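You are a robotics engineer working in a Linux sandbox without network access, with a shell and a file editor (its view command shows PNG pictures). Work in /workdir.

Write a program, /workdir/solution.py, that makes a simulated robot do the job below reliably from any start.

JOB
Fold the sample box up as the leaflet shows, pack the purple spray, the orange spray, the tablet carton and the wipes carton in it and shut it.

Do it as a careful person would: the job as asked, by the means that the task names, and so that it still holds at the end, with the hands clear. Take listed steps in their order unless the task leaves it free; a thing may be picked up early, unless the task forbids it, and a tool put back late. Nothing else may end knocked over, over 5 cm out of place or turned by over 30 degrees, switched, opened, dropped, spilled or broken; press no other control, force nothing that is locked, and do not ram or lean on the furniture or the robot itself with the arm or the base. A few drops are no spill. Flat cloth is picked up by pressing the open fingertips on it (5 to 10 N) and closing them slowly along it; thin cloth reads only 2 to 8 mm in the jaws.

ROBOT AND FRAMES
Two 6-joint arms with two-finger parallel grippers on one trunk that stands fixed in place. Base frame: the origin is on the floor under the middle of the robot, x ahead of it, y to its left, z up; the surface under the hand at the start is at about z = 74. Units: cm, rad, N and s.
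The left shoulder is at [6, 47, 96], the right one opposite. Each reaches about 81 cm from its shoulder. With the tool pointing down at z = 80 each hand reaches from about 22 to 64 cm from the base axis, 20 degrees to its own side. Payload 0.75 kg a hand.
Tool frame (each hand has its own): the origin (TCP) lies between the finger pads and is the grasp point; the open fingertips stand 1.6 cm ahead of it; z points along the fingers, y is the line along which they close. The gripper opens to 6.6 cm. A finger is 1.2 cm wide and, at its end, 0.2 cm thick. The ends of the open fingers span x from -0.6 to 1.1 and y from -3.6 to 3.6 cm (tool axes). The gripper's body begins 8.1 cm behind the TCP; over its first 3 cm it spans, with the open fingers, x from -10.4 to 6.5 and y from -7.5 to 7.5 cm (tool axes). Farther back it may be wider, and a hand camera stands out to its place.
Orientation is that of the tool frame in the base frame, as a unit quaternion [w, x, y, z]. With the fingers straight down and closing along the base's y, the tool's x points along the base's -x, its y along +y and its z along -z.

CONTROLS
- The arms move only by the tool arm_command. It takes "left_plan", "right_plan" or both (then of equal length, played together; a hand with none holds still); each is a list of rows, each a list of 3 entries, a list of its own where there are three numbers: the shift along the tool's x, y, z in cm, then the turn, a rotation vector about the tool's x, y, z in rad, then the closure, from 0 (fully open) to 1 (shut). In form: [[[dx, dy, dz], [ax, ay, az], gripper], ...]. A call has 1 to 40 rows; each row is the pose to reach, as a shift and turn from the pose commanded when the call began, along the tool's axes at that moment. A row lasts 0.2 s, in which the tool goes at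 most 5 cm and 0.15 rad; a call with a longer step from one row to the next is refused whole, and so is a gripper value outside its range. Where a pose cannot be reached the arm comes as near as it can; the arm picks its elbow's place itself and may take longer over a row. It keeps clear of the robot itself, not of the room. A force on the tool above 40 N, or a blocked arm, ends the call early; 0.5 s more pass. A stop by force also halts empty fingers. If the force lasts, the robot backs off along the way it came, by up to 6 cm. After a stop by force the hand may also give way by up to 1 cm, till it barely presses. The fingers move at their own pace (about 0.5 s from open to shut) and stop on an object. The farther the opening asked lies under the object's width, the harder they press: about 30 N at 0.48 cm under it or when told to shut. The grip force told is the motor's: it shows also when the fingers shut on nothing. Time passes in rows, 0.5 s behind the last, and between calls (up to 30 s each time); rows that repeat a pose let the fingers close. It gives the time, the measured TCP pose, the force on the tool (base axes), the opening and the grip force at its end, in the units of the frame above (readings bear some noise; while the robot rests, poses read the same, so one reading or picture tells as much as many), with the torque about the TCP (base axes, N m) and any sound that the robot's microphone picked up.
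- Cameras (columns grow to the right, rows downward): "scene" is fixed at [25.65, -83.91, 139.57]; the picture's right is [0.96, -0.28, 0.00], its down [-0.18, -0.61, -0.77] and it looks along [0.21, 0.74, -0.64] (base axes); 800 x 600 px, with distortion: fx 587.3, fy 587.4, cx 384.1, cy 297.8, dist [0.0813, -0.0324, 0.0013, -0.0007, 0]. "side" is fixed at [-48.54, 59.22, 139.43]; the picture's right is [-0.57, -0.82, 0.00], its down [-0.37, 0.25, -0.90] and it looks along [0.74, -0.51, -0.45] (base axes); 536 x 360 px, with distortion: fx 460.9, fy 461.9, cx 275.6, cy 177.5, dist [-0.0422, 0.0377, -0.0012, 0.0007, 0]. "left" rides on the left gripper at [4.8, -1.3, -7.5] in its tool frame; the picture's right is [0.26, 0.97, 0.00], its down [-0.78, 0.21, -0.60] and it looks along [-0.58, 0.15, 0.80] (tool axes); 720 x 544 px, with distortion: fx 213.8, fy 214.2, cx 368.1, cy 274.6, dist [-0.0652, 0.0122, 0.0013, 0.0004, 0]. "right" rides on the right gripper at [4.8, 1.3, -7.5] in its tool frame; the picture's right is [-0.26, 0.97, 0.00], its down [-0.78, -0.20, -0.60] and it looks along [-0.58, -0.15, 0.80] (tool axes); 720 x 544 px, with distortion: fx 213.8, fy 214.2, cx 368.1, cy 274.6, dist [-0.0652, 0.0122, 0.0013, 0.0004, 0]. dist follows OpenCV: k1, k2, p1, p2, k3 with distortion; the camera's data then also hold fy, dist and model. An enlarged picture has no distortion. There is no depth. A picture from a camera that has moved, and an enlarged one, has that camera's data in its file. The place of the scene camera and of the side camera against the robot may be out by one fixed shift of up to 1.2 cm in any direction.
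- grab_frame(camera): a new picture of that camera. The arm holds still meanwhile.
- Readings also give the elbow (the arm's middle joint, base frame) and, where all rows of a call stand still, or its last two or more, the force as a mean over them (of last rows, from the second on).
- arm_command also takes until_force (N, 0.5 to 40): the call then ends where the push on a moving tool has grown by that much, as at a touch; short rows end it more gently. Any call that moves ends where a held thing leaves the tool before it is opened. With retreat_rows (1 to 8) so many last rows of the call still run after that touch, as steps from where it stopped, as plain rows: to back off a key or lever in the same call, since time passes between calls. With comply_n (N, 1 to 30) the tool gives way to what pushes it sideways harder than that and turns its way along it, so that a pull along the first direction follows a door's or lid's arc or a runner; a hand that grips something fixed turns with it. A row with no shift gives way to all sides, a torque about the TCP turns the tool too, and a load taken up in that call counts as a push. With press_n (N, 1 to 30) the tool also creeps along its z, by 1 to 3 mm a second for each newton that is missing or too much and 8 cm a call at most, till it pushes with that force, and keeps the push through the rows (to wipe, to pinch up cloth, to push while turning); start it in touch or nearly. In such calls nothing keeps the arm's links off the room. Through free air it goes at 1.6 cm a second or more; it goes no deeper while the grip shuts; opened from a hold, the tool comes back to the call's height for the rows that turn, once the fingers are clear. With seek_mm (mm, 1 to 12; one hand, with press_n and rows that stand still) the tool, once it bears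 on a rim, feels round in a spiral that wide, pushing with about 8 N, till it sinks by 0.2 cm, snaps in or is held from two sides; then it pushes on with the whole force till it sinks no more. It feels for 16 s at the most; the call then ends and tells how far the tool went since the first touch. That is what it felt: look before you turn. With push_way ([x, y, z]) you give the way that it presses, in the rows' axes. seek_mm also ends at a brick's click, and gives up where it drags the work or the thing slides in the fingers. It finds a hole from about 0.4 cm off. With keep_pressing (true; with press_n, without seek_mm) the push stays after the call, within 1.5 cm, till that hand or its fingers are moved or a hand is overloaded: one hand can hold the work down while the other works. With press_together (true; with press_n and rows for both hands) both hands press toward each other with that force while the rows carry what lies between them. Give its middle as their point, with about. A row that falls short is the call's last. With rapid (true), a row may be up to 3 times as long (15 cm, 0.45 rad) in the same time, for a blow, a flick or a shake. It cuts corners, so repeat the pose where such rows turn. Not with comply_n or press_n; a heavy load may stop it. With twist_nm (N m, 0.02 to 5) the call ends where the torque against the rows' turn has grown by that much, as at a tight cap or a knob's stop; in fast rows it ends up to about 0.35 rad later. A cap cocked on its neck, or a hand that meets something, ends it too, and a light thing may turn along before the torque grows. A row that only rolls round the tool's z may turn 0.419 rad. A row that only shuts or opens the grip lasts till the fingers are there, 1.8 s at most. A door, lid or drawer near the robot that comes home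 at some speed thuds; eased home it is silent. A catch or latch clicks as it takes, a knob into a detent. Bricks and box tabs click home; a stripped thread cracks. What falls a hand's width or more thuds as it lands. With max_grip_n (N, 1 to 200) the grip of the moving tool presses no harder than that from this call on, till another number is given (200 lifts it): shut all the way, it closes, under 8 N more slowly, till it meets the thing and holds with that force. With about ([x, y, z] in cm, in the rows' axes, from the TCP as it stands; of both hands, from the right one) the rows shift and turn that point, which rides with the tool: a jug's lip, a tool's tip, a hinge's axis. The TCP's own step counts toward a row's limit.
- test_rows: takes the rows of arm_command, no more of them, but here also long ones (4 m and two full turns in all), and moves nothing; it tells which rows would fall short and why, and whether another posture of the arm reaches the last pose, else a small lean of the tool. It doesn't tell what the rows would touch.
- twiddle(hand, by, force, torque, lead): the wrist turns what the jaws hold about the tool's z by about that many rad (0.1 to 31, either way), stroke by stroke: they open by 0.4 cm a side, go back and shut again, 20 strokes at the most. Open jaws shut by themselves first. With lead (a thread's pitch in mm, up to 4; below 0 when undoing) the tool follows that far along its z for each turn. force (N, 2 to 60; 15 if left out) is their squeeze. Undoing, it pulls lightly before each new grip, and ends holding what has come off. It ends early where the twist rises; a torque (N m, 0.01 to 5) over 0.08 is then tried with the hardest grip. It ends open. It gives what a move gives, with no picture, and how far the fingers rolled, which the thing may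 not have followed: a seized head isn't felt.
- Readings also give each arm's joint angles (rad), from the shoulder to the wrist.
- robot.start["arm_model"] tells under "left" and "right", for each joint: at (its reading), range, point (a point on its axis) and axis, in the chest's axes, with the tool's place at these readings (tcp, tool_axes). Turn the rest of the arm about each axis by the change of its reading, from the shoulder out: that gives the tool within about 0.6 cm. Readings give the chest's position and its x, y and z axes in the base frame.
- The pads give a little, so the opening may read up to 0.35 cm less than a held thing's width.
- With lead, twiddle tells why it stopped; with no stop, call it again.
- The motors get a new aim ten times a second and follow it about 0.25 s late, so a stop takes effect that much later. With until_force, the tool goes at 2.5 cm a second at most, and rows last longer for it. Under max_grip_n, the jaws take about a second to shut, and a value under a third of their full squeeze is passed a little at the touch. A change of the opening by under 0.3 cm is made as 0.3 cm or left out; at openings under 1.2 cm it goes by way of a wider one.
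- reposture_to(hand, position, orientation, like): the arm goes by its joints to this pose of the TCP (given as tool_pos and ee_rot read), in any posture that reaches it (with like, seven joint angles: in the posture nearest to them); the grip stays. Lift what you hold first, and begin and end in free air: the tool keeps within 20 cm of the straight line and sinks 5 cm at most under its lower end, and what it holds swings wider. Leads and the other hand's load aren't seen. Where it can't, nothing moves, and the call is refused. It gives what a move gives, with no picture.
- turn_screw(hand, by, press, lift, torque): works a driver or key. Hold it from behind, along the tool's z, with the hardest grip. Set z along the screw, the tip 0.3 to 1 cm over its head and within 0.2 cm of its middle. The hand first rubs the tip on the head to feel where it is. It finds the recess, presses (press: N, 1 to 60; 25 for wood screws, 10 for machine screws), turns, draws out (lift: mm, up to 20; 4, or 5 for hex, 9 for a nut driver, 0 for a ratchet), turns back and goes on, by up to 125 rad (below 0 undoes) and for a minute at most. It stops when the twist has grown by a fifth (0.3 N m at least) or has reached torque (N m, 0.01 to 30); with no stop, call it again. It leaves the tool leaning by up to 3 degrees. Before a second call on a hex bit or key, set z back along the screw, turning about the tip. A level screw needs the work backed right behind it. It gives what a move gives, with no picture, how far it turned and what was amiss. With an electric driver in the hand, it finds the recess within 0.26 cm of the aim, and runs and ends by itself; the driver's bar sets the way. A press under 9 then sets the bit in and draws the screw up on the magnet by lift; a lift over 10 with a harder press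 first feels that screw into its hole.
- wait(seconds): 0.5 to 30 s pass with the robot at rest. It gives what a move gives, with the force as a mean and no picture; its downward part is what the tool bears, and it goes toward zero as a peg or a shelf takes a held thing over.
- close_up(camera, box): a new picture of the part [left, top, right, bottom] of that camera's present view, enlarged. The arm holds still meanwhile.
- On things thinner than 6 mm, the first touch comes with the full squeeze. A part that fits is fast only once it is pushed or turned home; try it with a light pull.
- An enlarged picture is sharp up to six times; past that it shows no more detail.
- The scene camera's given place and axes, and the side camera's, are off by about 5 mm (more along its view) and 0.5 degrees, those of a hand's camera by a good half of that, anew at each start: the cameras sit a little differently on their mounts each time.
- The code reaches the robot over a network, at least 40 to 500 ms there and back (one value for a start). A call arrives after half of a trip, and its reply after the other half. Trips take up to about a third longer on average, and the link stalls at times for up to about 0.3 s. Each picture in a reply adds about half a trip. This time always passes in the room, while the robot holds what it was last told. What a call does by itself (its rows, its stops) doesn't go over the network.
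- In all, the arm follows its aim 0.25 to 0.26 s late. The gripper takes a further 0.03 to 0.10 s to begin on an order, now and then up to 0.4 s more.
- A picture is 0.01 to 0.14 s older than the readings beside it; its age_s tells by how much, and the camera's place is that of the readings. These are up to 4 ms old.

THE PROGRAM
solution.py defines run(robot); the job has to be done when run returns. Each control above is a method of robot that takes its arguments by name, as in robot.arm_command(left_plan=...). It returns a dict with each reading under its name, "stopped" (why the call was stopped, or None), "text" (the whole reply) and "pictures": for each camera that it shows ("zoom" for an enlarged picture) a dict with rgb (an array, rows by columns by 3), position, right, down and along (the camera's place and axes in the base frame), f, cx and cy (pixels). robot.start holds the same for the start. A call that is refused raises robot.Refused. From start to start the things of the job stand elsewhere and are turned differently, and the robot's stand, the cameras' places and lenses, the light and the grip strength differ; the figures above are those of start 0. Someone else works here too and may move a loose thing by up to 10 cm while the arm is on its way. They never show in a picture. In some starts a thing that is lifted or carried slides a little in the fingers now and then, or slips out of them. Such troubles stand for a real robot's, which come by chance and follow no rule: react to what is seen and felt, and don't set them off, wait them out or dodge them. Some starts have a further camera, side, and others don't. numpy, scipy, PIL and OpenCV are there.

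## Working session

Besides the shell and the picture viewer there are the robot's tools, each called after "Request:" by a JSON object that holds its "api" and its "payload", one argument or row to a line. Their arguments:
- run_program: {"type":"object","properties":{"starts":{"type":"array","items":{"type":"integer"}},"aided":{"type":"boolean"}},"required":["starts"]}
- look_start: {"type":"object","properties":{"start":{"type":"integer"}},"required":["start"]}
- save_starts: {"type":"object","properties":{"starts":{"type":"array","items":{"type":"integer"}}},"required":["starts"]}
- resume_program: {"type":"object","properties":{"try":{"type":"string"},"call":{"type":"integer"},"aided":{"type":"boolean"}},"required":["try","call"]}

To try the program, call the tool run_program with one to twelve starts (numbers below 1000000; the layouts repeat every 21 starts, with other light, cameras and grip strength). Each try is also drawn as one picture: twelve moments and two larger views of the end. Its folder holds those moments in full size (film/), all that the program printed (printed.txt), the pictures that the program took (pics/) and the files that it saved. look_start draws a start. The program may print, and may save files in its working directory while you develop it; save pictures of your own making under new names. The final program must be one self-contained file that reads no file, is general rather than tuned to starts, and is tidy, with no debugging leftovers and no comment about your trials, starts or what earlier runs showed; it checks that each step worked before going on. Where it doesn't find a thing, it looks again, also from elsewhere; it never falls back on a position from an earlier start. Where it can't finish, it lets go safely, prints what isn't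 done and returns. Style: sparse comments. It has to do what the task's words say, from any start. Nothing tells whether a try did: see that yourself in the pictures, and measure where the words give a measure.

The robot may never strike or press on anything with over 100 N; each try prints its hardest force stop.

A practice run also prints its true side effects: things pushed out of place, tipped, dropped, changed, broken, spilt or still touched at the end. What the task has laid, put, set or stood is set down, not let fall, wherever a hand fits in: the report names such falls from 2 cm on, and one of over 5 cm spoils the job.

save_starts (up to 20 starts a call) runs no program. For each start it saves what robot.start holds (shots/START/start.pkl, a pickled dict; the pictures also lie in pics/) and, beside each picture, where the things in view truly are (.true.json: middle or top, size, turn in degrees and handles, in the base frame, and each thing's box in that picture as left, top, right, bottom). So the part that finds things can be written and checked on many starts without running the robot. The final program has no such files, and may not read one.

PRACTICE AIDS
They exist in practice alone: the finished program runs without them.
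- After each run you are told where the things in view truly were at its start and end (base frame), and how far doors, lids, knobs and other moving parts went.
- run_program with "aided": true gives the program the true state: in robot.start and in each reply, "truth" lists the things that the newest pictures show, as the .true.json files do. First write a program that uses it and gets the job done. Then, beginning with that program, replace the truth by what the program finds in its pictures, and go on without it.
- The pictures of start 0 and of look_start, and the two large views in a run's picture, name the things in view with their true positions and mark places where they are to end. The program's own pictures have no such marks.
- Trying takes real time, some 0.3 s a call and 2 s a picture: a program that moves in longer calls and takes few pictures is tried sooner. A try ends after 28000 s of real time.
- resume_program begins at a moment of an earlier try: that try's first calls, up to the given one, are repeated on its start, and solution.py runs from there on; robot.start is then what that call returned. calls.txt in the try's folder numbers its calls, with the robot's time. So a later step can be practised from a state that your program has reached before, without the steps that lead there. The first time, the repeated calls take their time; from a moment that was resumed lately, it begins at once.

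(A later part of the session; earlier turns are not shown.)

```bash
cd /workdir; sed -n 1,330p src/g_fold.py
```

```text
# ---------------------------------------------------------------- folding

PIN_FORCE, HOLD_FORCE, MOST_TILT = 22.0, 18.0, 46.0
YIELD, SET = 15.0, 0.62
FRONT_CHAIN = ['front', 'rim', 'inner']
LID_NAMES = ['back', 'lid', 'flap', 'wing+', 'wing-', 'rear ear+', 'rear ear-'] #DEBUG
LOCKED = {'front': 90.0, 'rim': 79.0, 'inner': 100.0}


def rest_of(bent):
    """Where a crease comes to rest after it has been bent that far."""
    return SET * max(bent - YIELD, 0)


class Section:
    """A cut across a chain of parallel creases: s runs outward from the first one, h up from the table."""

    def __init__(self, chain, along, lean, side):
        self.chain, self.along, self.lean, self.side = chain, along, lean, side
        panel = PANELS[chain[0]]
        self.out = panel.out
        self.axis = np.cross(self.out, UP)
        self.foot = panel.hinge * [1, 1, 0] + self.axis * along
        last = PANEL_POINTS[chain[-1]] - self.foot
        self.lengths = np.diff([(PANELS[name].hinge - self.foot) @ self.out for name in chain]
                               + [(last[np.abs(last @ self.axis) < 0.8] @ self.out).max()])

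    def faces(self, angles):
        """Points (panel, face, place along it, s and h) on the outer and the inner face of each panel."""
        a = np.cumsum([angles[name] for name in self.chain])
        ways, normals = np.column_stack([cosd(a), sind(a)]), np.column_stack([-sind(a), cosd(a)])
        spans = ways * self.lengths[:, None]
        middles = (np.cumsum(spans, 0) - spans + [0, CARD / 2])[:, None] + np.linspace(0, 1, 49)[:, None] * spans[:, None]
        return np.stack([middles + normals[:, None] * face for face in (-CARD / 2, CARD / 2)], 1)

    def place(self, tip, tilt, w, force=0.0, finger=-1):
        """The pose with the inner (-1) or the outer (1) fingertip at tip."""
        R = about(self.axis, tilt) @ about(self.out, self.lean) @ frame(-UP, self.out * self.side)
        return tip_pose(self.foot + self.out * tip[0] + UP * tip[1], R, w, finger * self.side, -UP * force)

    @staticmethod
    def reach(points, tip, tilt):
        """How far points are from the inner fingertip along the jaws and up the finger."""
        s, h = (np.reshape(points, (-1, 2)) - tip).T
        return s * cosd(tilt) + h * sind(tilt), h * cosd(tilt) - s * sind(tilt)

    def width(self, points, tip, tilt):
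        """The opening at which the outer finger touches."""
        across, up = self.reach(points, tip, tilt)
        return (across - TIP_THICK - FACE_LEAN * np.maximum(up, 0))[up > -0.05].max(initial=0)


class Stroke(Section):
    """One finger pins the panel beside a crease; the other takes the flap's edge and the hand rolls over the pin."""
    LEVEL = -3.6

    def __init__(self, box, chain, goal, along, lean=0, side=1):
        super().__init__(chain, along, lean, side)
        self.name, self.start = chain[0], box.angles[chain[0]]
        faces = self.faces(box.angles)
        self.flat, self.extra = self.start < 7, 0.0
        self.pin = np.array([max(faces[..., 0].max() + (0.5 if self.flat else 0.8) - OPEN - TIP_THICK, 0.45 - self.lengths[0]), CARD])
        self.course = self.plan_course(max(goal, self.start + 2.0))
        self.bent = self.course[-1][0]

    def plan_course(self, goal):
        """(fold, tilt, opening) such that the edge never has to slide up the finger."""
        depth = self.reach(self.faces({self.name: self.start})[0, 0, -1], self.pin, self.LEVEL)[1][0]
        course, tilt = [], self.LEVEL
        for angle in np.linspace(self.start, goal, int((goal - self.start) / 4) + 2):
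            faces = self.faces({self.name: angle})[0]
            span = faces[0, -1] - self.pin
            left = depth * np.interp(angle - self.start, (0, 50), (1, 0.85))
            sticking = np.degrees(np.arctan2(span[1], span[0]) - np.arcsin(min(left / np.hypot(*span), 1)))
            if sticking > (31 if self.flat else 40 + 9 * (angle > 105)):
                break
            tilt = min(max(tilt, sticking, angle - 85), MOST_TILT)
            across, up = self.reach(faces, self.pin, tilt)
            if course and (across + FACE_LEAN * up)[up > 0].min(initial=9) < 0.5:
                break
            course.append((angle, tilt, self.width(faces, self.pin, tilt)))
        return course

    def pose(self, tilt, w, force=0.0, inward=0.0):
        return self.place(self.pin, tilt, w)._replace(push=-UP * force - self.out * inward)

    def pressed(self, angle, tilt, w, tighter=0.0):
        """The push is least while the hand rolls far over, where the arm's friction adds most to it."""
        force = np.interp(angle, (70, 110), (PIN_FORCE - 1, 17)) + self.extra
        pose = self.pose(tilt, w, force, np.interp(angle, (20, 90), (3, 1.5)))
        return pose._replace(w=w - tighter)

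    def way_out(self, w):
        tilt = self.course[-1][1]
        if self.bent < 100:
            return [self.pose(tilt, min(w + more, OPEN), 12) for more in (0.3, 0.6, 0.9)]
        return [self.pose(tilt, max(w, 4.0), 10), self.pose(min(tilt, 26), OPEN, 6)]

    def option(self, cost, lean, side):
        self.lean, self.side = lean, side
        keys = [(self.start, self.LEVEL, OPEN), self.course[len(self.course) // 2], self.course[-1]]
        return Option(cost, [self.pressed(*key) for key in keys] + self.way_out(self.course[-1][2])[-1:],
                      [{self.name: a} for a in [key[0] for key in keys] + [max(rest_of(self.bent), self.start)]],
                      self.chain, self.foot + self.out * self.pin[0], (self.along, lean, side))


class Prise(Section):
    """The outer finger, leaning back like a ramp, slips under the front flap and lifts it."""
    TILT, DEPTH, RAMP = -40, 1.6, 54

    def __init__(self, along, lean, side):
        super().__init__(FRONT_CHAIN, along, lean, side)
        self.states = [{'front': a, 'rim': min(a / 2, 12), 'inner': min(a / 2, 12)} for a in np.linspace(7, 58, 13)]
        tips = [np.array([11.2, 0.15]), np.array([9.3, 0.15])]
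        for state in self.states:
            steep = max(sum(state.values()), self.RAMP)
            tips.append(self.faces(state)[-1, 0, -1] - self.DEPTH * np.array([cosd(steep), sind(steep)]) + [0.16, -0.13])
        self.poses = [self.place(tip, self.TILT, 5.0, finger=1) for tip in tips]
        self.states = [{}, {}] + self.states

    def option(self, cost, team):
        keys = [0, 1, 8, -1]
        return Option(cost, [self.poses[k] for k in keys], [self.states[k] for k in keys], FRONT_CHAIN, None, self, team=team)


class Roll(Section):
    """The inner finger takes the inner wall over; the outer one follows behind the front wall, at the gap."""
    # front fold, top fold, tilt, depth, gap, push
    KEYS = [(55, 25, -26, 1.6, -9, 6), (86, 34, -22, 1.5, -9, 6), (85, 64, -16, 1.3, 0.6, 12), (84, 95, -10, 1.2, 0.6, 13),
            (86, 122, -4, 1.2, 0.3, 14), (89, 150, 5, 1.2, 0, 8), (91, 180, 5, 1.2, 0, 0)]

    def __init__(self, box, along, lean, side):
        super().__init__(FRONT_CHAIN, along, lean, side)
        front, top = box.angles['front'], box.angles['rim'] + box.angles['inner']
        keys = [(front, top, -26, 1.5, -9, 0)] + [key for key in self.KEYS if key[0] + key[1] > front + top + 15]
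        self.poses, self.states = [], []
        for f in np.linspace(0, len(keys) - 1, 5 * len(keys) - 4):
            front, top, tilt, depth, gap, push = [np.interp(f, range(len(keys)), column) for column in zip(*keys)]
            state = {'front': front, 'rim': min(0.75 * top, 90), 'inner': max(0.25 * top, top - 90)}
            faces, steep = self.faces(state), max(front + top, 112 + tilt)
            tip = faces[-1, 0, -1] - depth * np.array([cosd(steep), sind(steep)]) - [TIP_THICK * (steep > 180), 0]
            pose = self.place(tip, tilt, np.clip(self.width(faces, tip, tilt) + gap, 0.3, OPEN))
            self.poses.append(pose._replace(push=push * (UP * cosd(steep) - self.out * sind(steep))))
            self.states.append(state)
        self.poses.insert(0, shifted(self.poses[0], self.out * 1.2))
        self.states.insert(0, self.states[0])

    def option(self, cost):
        keys = [0, *range(6, len(self.poses), 5)]
        return Option(cost, [self.poses[k] for k in keys], [self.states[k] for k in keys],
                      FRONT_CHAIN + ['fore ear+', 'fore ear-'], None, self)


def lid_state(total):
    back = np.interp(total, (50, 100), (50, 90)) if total > 50 else total
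    return {'back': back, 'lid': total - back}


class Lift:
    """The hand takes a wing, which pivots between the fingertips, and draws the back wall up by it."""

    def __init__(self, box, mark, side, top, tilt):
        self.args, wing, sign = (mark, side, top, tilt), 'wing' + mark, int(mark + '1')
        self.states, self.poses = [], []
        for f in np.linspace(0, 1, 19):
            state = {'back': box.angles['back'] * (1 - f) + top * f, 'lid': box.angles['lid'] * (1 - f) + 3 * f}
            point = box.folded(state).at(wing, [11.3 * sign, -19.8, CARD / 2])
            R = about(-EX, tilt * f - 10 * (1 - f)) @ frame(-UP, EX * side)
            outward = UP * sind(state['back']) - EY * cosd(state['back'])
            self.states.append(state)
            self.poses.append(Pose(point - R @ [TIP_X, 0, TIP_Z], R, 0.0, 2 * outward))

    def option(self, cost):
        keys = [0, 9, 18, 10]
        return Option(cost, [self.poses[k]._replace(w=2.5 * (k in (0, 10))) for k in keys], [self.states[k] for k in keys],
                      ['wing' + self.args[0]], None, self.args, team=self.args[2])


class Push(Section):
    """Shut fingers take the lid over from behind, then back the box while its flap is tucked in."""
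    AJAR = 150

    def __init__(self, box, lean, side, tilt):
        super().__init__(['back', 'lid'], 0, lean, side)
        self.tilt, self.lid = tilt, box.angles['lid']
        self.start = min(box.angles['back'] + self.lid - 9, self.AJAR - 20)
        self.first = shifted(self.pose(self.start), self.out * 3.0)

    def state(self, total):
        lid = max(lid_state(total)['lid'], self.lid)
        return {'back': total - lid, 'lid': lid}

    def pose(self, total, force=0.0):
        tilt = np.interp(total, (50, 110), (self.tilt, -32))
        steep, depth = max(total, 112 + tilt), np.interp(total, (40, 95, 118), (3.8, 3.0, 6.0))
        tip = self.faces(self.state(total))[1, 0, -1] - depth * np.array([cosd(steep), sind(steep)])
        return self.place(tip + [0.2 * sind(steep), 0], tilt, 0.0)._replace(
            push=force * (UP * cosd(total) - self.out * sind(total)))

    def sweep(self, start, end):
        return [self.pose(total, 2) for total in np.linspace(start, end, int((end - start) / 4) + 2)]

    def behind(self, s, h=4.2, force=0.0):
        return self.place((s, h), -32, 0.0)._replace(push=-self.out * force)

    def option(self, cost):
        keys = np.linspace(self.start, self.AJAR, 4).tolist()
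        return Option(cost, [self.first] + [self.pose(a) for a in keys] + [self.behind(0.2)],
                      [{}] + [self.state(a) for a in keys + [self.AJAR]], ['back', 'lid', 'flap'], None, self)


class Tuck(Section):
    """The hand holds the box by its rim, then straddles the lid's edge and steers the flap in behind the front wall."""
    TILT, SPAN, ON_FLAP = -29, 3.5, -30.6

    def __init__(self, box, lean, side, tilt):
        super().__init__(['front'], 0, lean, side)
        self.box, self.tilt, rest = box, tilt, box.angles['flap']
        self.rim = self.place((-0.35, 5.15), tilt, 0.0, HOLD_FORCE, finger=1)
        self.ready = self.place((4.0, 13.0), -40, self.SPAN, finger=1)
        self.catch = [self.pose(Push.AJAR, rest, gap=2.0), self.pose(Push.AJAR, rest), self.pose(Push.AJAR + 2, rest + 4, 2)]
        self.keys = [(Push.AJAR + 2, rest + 4, 2), (155, max(85, rest + 4), 4), (158, 104, 6), (168, 104, 6)]

    def pose(self, total, flap, force=0.0, gap=0.0):
        there = self.box.folded({**lid_state(total), 'flap': flap})
        _, y, h = there.at('flap', [0, self.ON_FLAP, -gap - TIP_THICK])
        return self.place((y - self.foot[1], h), self.TILT, self.SPAN, finger=1)._replace(push=there.frames['flap'][0][:, 2] * force)

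    def on_lid(self, total, force=0.0, gap=0.0):
        _, y, h = self.box.folded(lid_state(total)).at('lid', [0, -25.3, -gap - 0.1])
        return self.place((y - self.foot[1], h), np.interp(total, (168, 171, 180), (self.TILT, -15, 4)), self.SPAN, force)

    def option(self, cost):
        return Option(cost, [self.rim, self.ready, self.catch[0], self.pose(*self.keys[-1]), self.on_lid(180, 10)],
                      [{}] + [lid_state(Push.AJAR)] * 2 + [{**lid_state(total), 'flap': 108} for total in (168, 180)],
                      ['lid', 'flap', 'rim', 'front', 'inner'], None, self)


def ear_pose(box, ear, angle, R, gap=0.0):
    """The pose in which the shut fingers touch an ear from outside when it stands at that angle."""
    panel, there = PANELS[ear], box.folded({ear: angle})
    point = there.at(ear, [np.sign(panel.hinge[0]) * 12.55, panel.hinge[1] + panel.out[1] * 4.2, 0])
    outward = -there.frames[ear][0][:, 2]
    pose = standing(point, R)
    tip = finger_corners(0)[finger_corners(0)[:, 2] > 0] @ R.T + pose.p
    upper = finger_corners(0)[finger_corners(0)[:, 2] == FINGER[4, 2]] @ R.T + pose.p
    part = 1.5 / np.maximum(upper[:, 2] - tip[:, 2], 1.5)
    shape = np.vstack([tip, tip + (upper - tip) * part[:, None]])
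    return shifted(pose, outward * (gap - ((shape - point) @ outward).min()))


class Folder:
    def __init__(self, planner, eyes):
        self.plan, self.eyes, self.body = planner, eyes, planner.body
        self.chosen = (None, DOWN)

    def prepare(self, make_options, hands=HANDS, make_holds=lambda: None):
        """Choose how to work, move the box if that helps, come over the place and look once more."""
        for drags_left in (3, 2, 1, 0, 0, 0):
            choice = self.plan.choose(make_options(), hands, make_holds(), drags_left > 0)
            if choice.place is not self.plan.box:
                self.drag(choice.place)
                continue
            before, self.chosen = self.plan.box, (choice.hand, choice.option.poses[0].R)
            if choice.hold:
                self.plan.come_over(other(choice.hand), choice.hold.poses[0])
            else:
                self.plan.park(other(choice.hand))
            self.plan.come_over(choice.hand, choice.option.poses[0])
            if choice.hold:
                self.plan.come_over(other(choice.hand), choice.hold.poses[0])
            self.eyes.look(choice.hand)
            if np.linalg.norm(self.plan.box.origin - before.origin) < 1.0:
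                return choice
        raise Trouble('the box does not stay where it is put')

    def attempt(self, action, *args):
        """Do a step; if a move in it is stopped, get both hands clear and look again."""
        try:
            return action(*args)
        except Stopped as why:
            print(why)
            self.plan.platform += 1.5 * ("robot's body" in str(why))
            self.plan.caution = min(self.plan.caution + 0.7 * ('passed its limit' in str(why)), 4.0)
            self.plan.failed.append(self.chosen)
            for hand in HANDS:
                self.get_clear(hand)
            self.eyes.look(HANDS[1])

    def get_clear(self, hand):
        """Go back along the way that the hand has come, then up."""
        arm = self.body.arm[hand]
        trail = arm.trail
        for _ in range(4):
            self.body.rezero(hand)
            here = self.body.pose(hand)
            apart = [np.linalg.norm(a.p - here.p) + 10 * angle_between(a, here) for a in trail]
            trail = trail[:np.argmin(apart)] if trail else []
            back = [here] + [a._replace(w=max(a.w, here.w), push=np.multiply(a.push, 0.5)) for a in trail[::-2]]
            arm.trail = []
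            try:
                return self.body.move({hand: back + [lifted(back[-1], TABLE + self.plan.clear_height())]})
            except Stopped as why:
                print(why)

    def come_down(self, hand, pose, stop=0.8):
        self.body.arm[hand].trail = []
        self.plan.go(hand, [self.plan.hover(pose), shifted(pose, UP * (stop + 1.5)), shifted(pose, UP * stop)], 3.0)

    def holds(self, spots, folds=({},)):
        """Ways to press on the floor with shut fingers."""
        return [Option((lean / 40) ** 2 + 0.2 * rank, [standing(np.array([*spot, CARD]), R)._replace(push=-UP * HOLD_FORCE)]
                       * len(folds), folds, pin=np.array([*spot, 0.0]))
                for rank, spot in enumerate(spots) for lean, R in attitudes((0, 18, 32, 44))]

    def press(self, hand, pose, force, wide=None):
        """Feel for the card under a pose, then press on it; the hand may come down more widely open."""
        self.come_down(hand, wide or pose, 0.5 if wide else 0.8)
        self.plan.go(hand, [shifted(pose, UP * 0.3)] * 2 * bool(wide) + [shifted(pose, 0), pose._replace(push=-UP * 7)], step=0.5)
        miss = self.body.pose(hand).p[2] - self.body.arm[hand].want.p[2]
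        if miss > 0.7:
            raise Stopped(f'the {hand} hand has come down on something')
        self.plan.nudge[hand] = np.clip(miss, -0.4, 0.4)
        self.plan.go(hand, [pose._replace(push=-UP * force)], step=0.5)

    def hold_down(self, choice, force=HOLD_FORCE):
        self.press(other(choice.hand), choice.hold.poses[0], force)

    def let_up(self, hand):
        pose = self.body.arm[hand].want
```

```bash
cd /workdir; sed -n 330,620p src/g_fold.py
```

```text
        pose = self.body.arm[hand].want
        self.body.arm[hand].trail = []
        self.body.move({hand: [shifted(pose, UP * 0.6), lifted(pose, TABLE + self.plan.clear_height())]}, 3.0)
        self.body.arm[hand].trail = []

    def drag(self, place):
        """Move the box by a raised wall or, as long as there is none, by pressing on its floor."""
        box, walls = self.plan.box, self.plan.raised_walls()
        grips = self.wall_grips(walls, 0) if walls else [
            Option((lean / 30) ** 2, [standing(UP * CARD, about(UP, spin) @ about(EY, lean) @ DOWN, 5.0)._replace(push=-UP * 9)], [{}])
            for spin, lean in itertools.product(range(0, 360, 45), LEANS)]
        options = [grip._replace(poses=[grip.poses[0], box.local_pose(place.poses(grip.poses)[0])]) for grip in grips]
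        choice = self.plan.search(options, HANDS, None, [box], {})[1]
        if not choice:
            return self.plan.barred.append(place)
        hand, option, *_ = choice
        self.chosen = (hand, option.poses[0].R)
        self.plan.park(other(hand))
        self.plan.come_over(hand, option.poses[0])
        self.eyes.look(hand)
        start = option.poses[0]
        end = self.plan.box.local_pose(place.poses([start])[0])
        if walls:
            self.come_down(hand, start)
            self.plan.go(hand, [start] + [start._replace(w=0.0)] * 2 + [end._replace(w=0.0)] * 2 + [end] * 2, 1.5, max_grip_n=200)
        else:
            self.press(hand, start, 9)
            self.plan.go(hand, [end], step=1.0)
        self.let_up(hand)
        self.plan.box = Box(place.x, place.y, place.yaw, self.plan.box.angles)
        self.eyes.look(hand)
        self.eyes.note(f'  drag {hand} to ({place.x:.1f},{place.y:.1f},{place.yaw:.0f})', ['side+', 'side-']) #DEBUG

    def stroke(self, chain, spots, goal):
        """Roll a flap toward the angle goal, as far as one stroke goes."""
        def options():
            strokes = [Stroke(self.plan.box, chain, goal, along) for along in spots]
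            return [stroke.option(0.1 * rank + (lean / (12 if stroke.flat else 30)) ** 2, lean, side)
                    for rank, stroke in enumerate(strokes) for lean in LEANS for side in (1, -1)]

        hand, option, *_ = self.prepare(options)
        stroke, go = Stroke(self.plan.box, chain, goal, *option.args), self.plan.go
        peak = self.plan.peak(hand, self.plan.box.poses([stroke.pressed(*key) for key in stroke.course]))
        stroke.extra = np.clip(33 - self.plan.caution - peak, -5, 6)
        wide = stroke.pose(stroke.LEVEL, OPEN)
        near = wide if stroke.flat else stroke.pose(stroke.LEVEL, stroke.course[0][2] + 0.2)
        self.press(hand, near, PIN_FORCE + stroke.extra, None if stroke.flat else wide)
        # as the jaws close about their middle, the pin takes the card along
        stroke.foot = stroke.foot + stroke.out * (near.w - stroke.course[0][2]) / 2
        log = f' peak {peak:.0f} P {self.body.reply[hand + "_force"][2]:.0f}'
        if stroke.flat:
            biting = [(0, stroke.LEVEL + more, stroke.course[0][2]) for more in (0, 0, 0, 0.5, 1.0, 1.6, 2.4)]
            grip = 46 / stroke.lengths[0] + min(len(self.plan.failed), 4)
            go(hand, [stroke.pressed(*key)._replace(w=4.6) for key in biting + stroke.course[2:]], max_grip_n=grip)
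        else:
            early = [stroke.pressed(*key, 0.6) for key in stroke.course if key[0] - key[1] < 70]
            late = [stroke.pressed(*key, 0.2) for key in stroke.course[len(early):]]
            for poses, grip in ((early[:1] * 3 + early, 5.5), (late, 28)):
                if poses:
                    go(hand, poses, max_grip_n=grip)
                    log += f' {self.eyes.angle(chain):.0f}/{self.body.opening(hand)}'
        log += f' {self.eyes.angle(chain):.0f}/{self.body.opening(hand)}({stroke.course[-1][2]:.2f})/{self.body.squeeze(hand):.0f}N'
        log += f' slid {self.plan.box.local(true_box(self.body.reply, self.plan.box).origin) @ stroke.out:.1f}'
        self.body.arm[hand].want = self.body.arm[hand].want._replace(w=self.body.opening(hand))
        go(hand, stroke.way_out(self.body.opening(hand)), max_grip_n=200)
        self.let_up(hand)
        self.plan.box = self.plan.box.folded({chain[0]: max(rest_of(stroke.bent), stroke.start)})
        self.eyes.look(hand)
        if self.plan.box.angles[chain[0]] < min(stroke.start + 3, 7):
            self.plan.failed.append(self.chosen)
        self.eyes.note(f'{hand} lean {stroke.lean} plan {stroke.bent:.0f}{log}', chain)
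        return stroke.bent

    def crease(self, chain, low, high, bend, most=178):
        """Bend again and again till the creases rest between low and high degrees in all."""
        wanted, self.plan.failed = (low + high) / 2, []
        goal = wanted / SET + YIELD * len(chain)
        for tries in range(9, -1, -1):
            if sum(self.plan.box.angles[name] for name in chain) >= low:
                return
            if not tries:
                break
            if (self.attempt(bend, min(goal, most)) or 0) > min(goal, most) - 3:
                goal = min(goal, most) + (wanted - sum(self.plan.box.angles[name] for name in chain)) / SET
                most += 4
        raise Trouble(f'the {chain[0]} does not stay up')

    def raise_flap(self, chain, spots, low, high, most=178):
        self.crease(chain, low, high, lambda goal: self.stroke(chain, spots, goal), most)

    def sweep_ear(self, ear, goal):
        """One hand holds the floor down; the other's shut fingers take the ear round."""
        def sweep(R, count):
            box = self.plan.box
            angles = np.linspace(box.angles[ear], goal, count)
            return [ear_pose(box, ear, angles[0], R, 0.9)] + [ear_pose(box, ear, a, R) for a in angles[1:]], angles

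        def options():
            found = []
            for lean, R in attitudes((0, 18, 32)):
                poses, angles = sweep(R, 4)
                found.append(Option((lean / 30) ** 2, poses, [{ear: a} for a in angles], [ear, PANELS[ear].parent], None, R))
            return found

        end = PANELS[ear].out[1]
        spots = [(0, -end * 4), (-np.sign(PANELS[ear].hinge[0]) * 4, -end * 3), (0, -end * 7), (0, 0)]
        choice = self.prepare(options, HANDS, lambda: self.holds(spots))
        self.hold_down(choice)
        poses, angles = sweep(choice.option.args, 16)
        self.come_down(choice.hand, poses[0])
        self.plan.go(choice.hand, poses, step=1.0)
        bent = self.eyes.angle([ear]), self.eyes.angle([PANELS[ear].parent])
        self.plan.go(choice.hand, [a for a, angle in zip(poses, angles) if angle > rest_of(goal) - 25][::-1], step=1.5)
        self.let_up(choice.hand)
        self.let_up(other(choice.hand))
        self.plan.box = self.plan.box.folded({ear: rest_of(goal)})
        self.eyes.look(choice.hand)
        self.eyes.note(f'{choice.hand} ear plan {goal:.0f} bent {bent}', [ear, PANELS[ear].parent])
        return goal

    def fold_ear(self, ear, low=85, high=108):
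        self.crease([ear], low, high, lambda goal: self.sweep_ear(ear, goal))

    def wall_grips(self, marks='+-', tilt=-8):
        """Ways to take a side wall between the fingers."""
        found = []
        for mark, along, lean, side in itertools.product(marks, (0, -3, 3), LEANS, (1, -1)):
            cut = Section(['side' + mark], along, lean, side)
            R = about(cut.axis, tilt) @ about(cut.out, lean) @ frame(-UP, cut.out * side)
            pose = standing(cut.foot - cut.out * 2 * sind(tilt) + UP * 2.0, R)._replace(w=5.0)
            found.append(Option((lean / 30) ** 2, [pose, shifted(pose, UP * 3)], [{}], cut.chain, team=mark))
        return found

    def straighten(self, mark):
        """Pinch a side wall upright."""
        hand, option, *_ = self.prepare(lambda: self.wall_grips(mark, 3))
        grip = option.poses[0]
        self.come_down(hand, grip)
        self.plan.go(hand, [grip, grip._replace(w=0.0), grip._replace(w=0.0), grip], max_grip_n=200)
        self.let_up(hand)
        self.eyes.look(hand)
        self.eyes.note(f'{hand} straighten', ['side+', 'side-'])

    def prise_front(self):
        """One hand lifts the box by a side wall, so that the other gets a finger under the front flap."""
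        def options():
            return [Prise(along * sign, lean, side).option((lean / 30) ** 2 + (8 - along) / 3, mark)
                    for mark, sign in (('+', 1), ('-', -1)) for along in (8.0, 2.5) for lean in LEANS[:7] for side in (1, -1)]

        choice = self.prepare(options, HANDS, lambda: self.wall_grips('+-', 0))
        hand, holder, poses, go = choice.hand, other(choice.hand), choice.option.args.poses, self.plan.go
        self.come_down(hand, poses[0])
        go(hand, poses[:1])
        grip = choice.hold.poses[0]
        self.come_down(holder, grip)
        shut = grip._replace(w=0.0)
        go(holder, [grip, shut, shut, shifted(shut, UP * 2.8)], step=1.0, max_grip_n=200)
        self.eyes.note(f'  lifted {holder} {choice.hold.team} op {self.body.opening(holder)} N {self.body.squeeze(holder)}', ['side+', 'side-'])
        self.eyes.zoom((0, 12, 1))
        go(hand, poses[1:2], step=0.7)
        go(holder, [shut, shut._replace(push=-UP * 14)], step=1.0)
        self.eyes.note('  down', FRONT_CHAIN + ['side+', 'side-'])
        go(hand, poses[2:], step=1.0)
        self.eyes.note('  up', FRONT_CHAIN + ['side+', 'side-'])
        go(hand, poses[-2:4:-1] + [shifted(poses[5], EY * 2.5)], step=1.5)
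        self.let_up(hand)
        go(holder, [shut, grip, grip])
        self.let_up(holder)
        self.plan.box = self.plan.box.folded({'front': rest_of(58)})
        self.eyes.look(hand)
        self.eyes.note(f'{hand} prise', FRONT_CHAIN + ['side+', 'side-'])

    def roll_front(self):
        def options():
            return [Roll(self.plan.box, 0, lean, side).option((lean / 30) ** 2) for lean in LEANS for side in (1, -1)]

        choice = self.prepare(options, HANDS, lambda: self.holds([(0, -3), (0, -5.5), (4, -3), (-4, -3)]))
        hand, chosen = choice.hand, choice.option.args
        push = Roll(self.plan.box, chosen.along, chosen.lean, chosen.side)
        self.hold_down(choice, PIN_FORCE)
        self.come_down(hand, push.poses[0])
        for a in range(2, len(push.poses), 5):
            self.plan.go(hand, push.poses[a:a + 5], step=1.0, max_grip_n=30)
            st = push.states[a:a + 5][-1]
            self.eyes.note(f'  {st["front"]:.0f},{st["rim"]:.0f} op {self.body.opening(hand)} N {self.body.squeeze(hand)} F {np.round(self.body.reply[hand + "_force"])} {self.body.reply.get("sound", "")}', FRONT_CHAIN + ['side+', 'side-', 'fore ear+', 'fore ear-'])
        pinch, clicks = push.poses[-1]._replace(w=0.3), self.body.clicks
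        self.plan.go(hand, [pinch] * 3)
        self.plan.go(hand, [pinch] * 3, max_grip_n=10)
        for force, depth in ((13, 0), (18, 0.3), (22, 0.7), (22, 1.2)):
            self.plan.go(hand, [shifted(pinch, -UP * depth)._replace(push=-UP * force)] * 2)
            self.eyes.note(f'  seat op {self.body.opening(hand)} N {self.body.squeeze(hand)} clicks {self.body.clicks}', FRONT_CHAIN)
            if self.body.clicks >= clicks + 2:
                break
        self.plan.go(hand, [shifted(pinch, -UP * depth)._replace(w=2.4)] * 2, max_grip_n=200)
        self.let_up(hand)
        self.let_up(other(hand))
        self.plan.box = self.plan.box.folded(LOCKED)
        self.eyes.look(hand)
        self.eyes.note(f'{hand} front lean {chosen.lean}', FRONT_CHAIN)

    def lift_lid(self):
        def options():
            return [Lift(self.plan.box, mark, side, top, top - less).option((90 - top) / 10 + (top - less) / 30)
                    for mark, side, top, less in itertools.product('+-', (1, -1), (88, 78, 68), (62, 54, 46))]

        def holds():
            return [hold._replace(team=top) for top in (88, 78, 68)
                    for hold in self.holds([(0, -2), (-5, -1), (5, -1), (-5.5, 2), (5.5, 2)], [{}, {'back': top, 'lid': 5}, {}])]

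        choice = self.prepare(options, HANDS, holds)
        hand, go = choice.hand, self.plan.go
        lift = Lift(self.plan.box, *choice.option.args)
        self.hold_down(choice)
        grip = shifted(lift.poses[0], 0)
        self.come_down(hand, grip._replace(w=2.5))
        go(hand, [grip._replace(w=2.5)] + [grip] * 5, max_grip_n=12)
        for a in (0, 7, 14):
            go(hand, lift.poses[a:a + 7], step=1.5)
            self.eyes.zoom((0, -10, 5), 100, 'side')
            self.eyes.note(f'  lifted {lift.args} op {self.body.opening(hand)} {lift.states[a:a + 7][-1]["back"]:.0f}', LID_NAMES)
        loose = shifted(lift.poses[10], 0)._replace(w=2.5)
        go(hand, lift.poses[:9:-1], step=1.5)
        go(hand, [loose, loose, shifted(loose, -loose.R[:, 2] * 4)], step=1.5, max_grip_n=200)
        self.plan.box = self.plan.box.folded({'back': rest_of(lift.args[2])})
        self.let_up(hand)
        self.let_up(other(hand))
        self.eyes.look(hand)
        self.eyes.zoom((0, -10, 5), 100, 'side')
        self.eyes.note('lift', LID_NAMES)

    def push_lid(self):
        def options():
            return [Push(self.plan.box, lean, side, tilt).option((lean / 30) ** 2 + (tilt + 55) / 20)
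                    for lean in LEANS[:7] for side in (1, -1) for tilt in (-55, -45)]

        def holds():
            return [Tuck(self.plan.box, lean, side, tilt).option((lean / 30) ** 2 + abs(tilt + 46) / 10)
                    for lean in LEANS[:7] for side in (1, -1) for tilt in (-46, -54)]

        choice = self.prepare(options, ['right'], holds)
        go, chosen, tuck = self.plan.go, choice.option.args, choice.hold.args
        push = Push(self.plan.box, chosen.lean, chosen.side, chosen.tilt)

        origin = self.plan.box.origin
        def see(text):
            keep = self.plan.box
            self.eyes.zoom((0, 0, 4), 60, 'side')
            self.eyes.zoom((0, 0, 4), 100, 'scene')
            self.eyes.look('left')
            assert np.linalg.norm(self.plan.box.origin - origin) < 2.5, brief(self.plan.box)
            self.eyes.note(f'  {text} F {np.round(self.body.reply["left_force"])} off {np.round(self.body.pose("left").p - self.body.arm["left"].want.p, 2)} clicks {self.body.clicks}', LID_NAMES[:5])
            self.plan.box = keep
        see(f'before {chosen.lean} {chosen.tilt} {tuck.lean} {tuck.tilt}')
        self.hold_down(choice)
        see('rim')
        self.come_down('right', push.first)
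        go('right', push.sweep(push.start, Push.AJAR), step=1.5)
        see('ajar')
        go('left', [shifted(tuck.rim, UP * 0.4), shifted(tuck.rim, [0, 3.5, 2.0]), tuck.ready])
        self.plan.nudge['left'] = 0.0
        see('free')
        go('left', tuck.catch, step=1.0)
        go('right', [push.place((-5.0, 12.0), -32, 0.0), push.behind(1.5, 8.0), push.behind(1.5), push.behind(0.3)], step=1.5)
        see('caught')
        trim = np.zeros(3)
        for keys in (tuck.keys[1:3], tuck.keys[3:]):
            poses = [tuck.pose(*key) for key in keys]
            for _ in range(3):
                self.body.move({'left': self.plan.box.poses([a._replace(p=a.p + trim) for a in poses]),
                                'right': self.plan.box.poses([push.behind(0.15, force=3.5)])}, step=0.5)
                poses = poses[-1:]
                short = np.minimum(poses[0].p - self.plan.box.local(self.body.pose('left').p), 0) * [0, 1, 1]
                print('   miss', poses[0].p - self.plan.box.local(self.body.pose('left').p))
                if short.min() > -0.25:
                    break
                trim = trim + 0.7 * short
            see(f'tuck {keys} {np.round(self.body.pose("right").p - self.body.arm["right"].want.p, 2)}')
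        self.body.move({'left': self.plan.box.poses([tuck.on_lid(total, 4) for total in (169, 171, 174)]),
                        'right': self.plan.box.poses([push.behind(0.3)])}, step=0.5)
        see('rolled')
        go('left', [tuck.on_lid(180, 7)], step=1.0)
        see('down')
        go('left', [tuck.on_lid(182, 12)] * 2)
        see('pressed')
        self.plan.box = self.plan.box.folded(lid_state(180))
        go('right', [push.behind(2.0), push.behind(4.0, 14.0)])
        go('left', [tuck.on_lid(180), tuck.on_lid(180, gap=7)], step=1.0)
        for seconds in (1, 10, 30):
            self.body.read(self.body.robot.wait(seconds=seconds))
            see('later')
```

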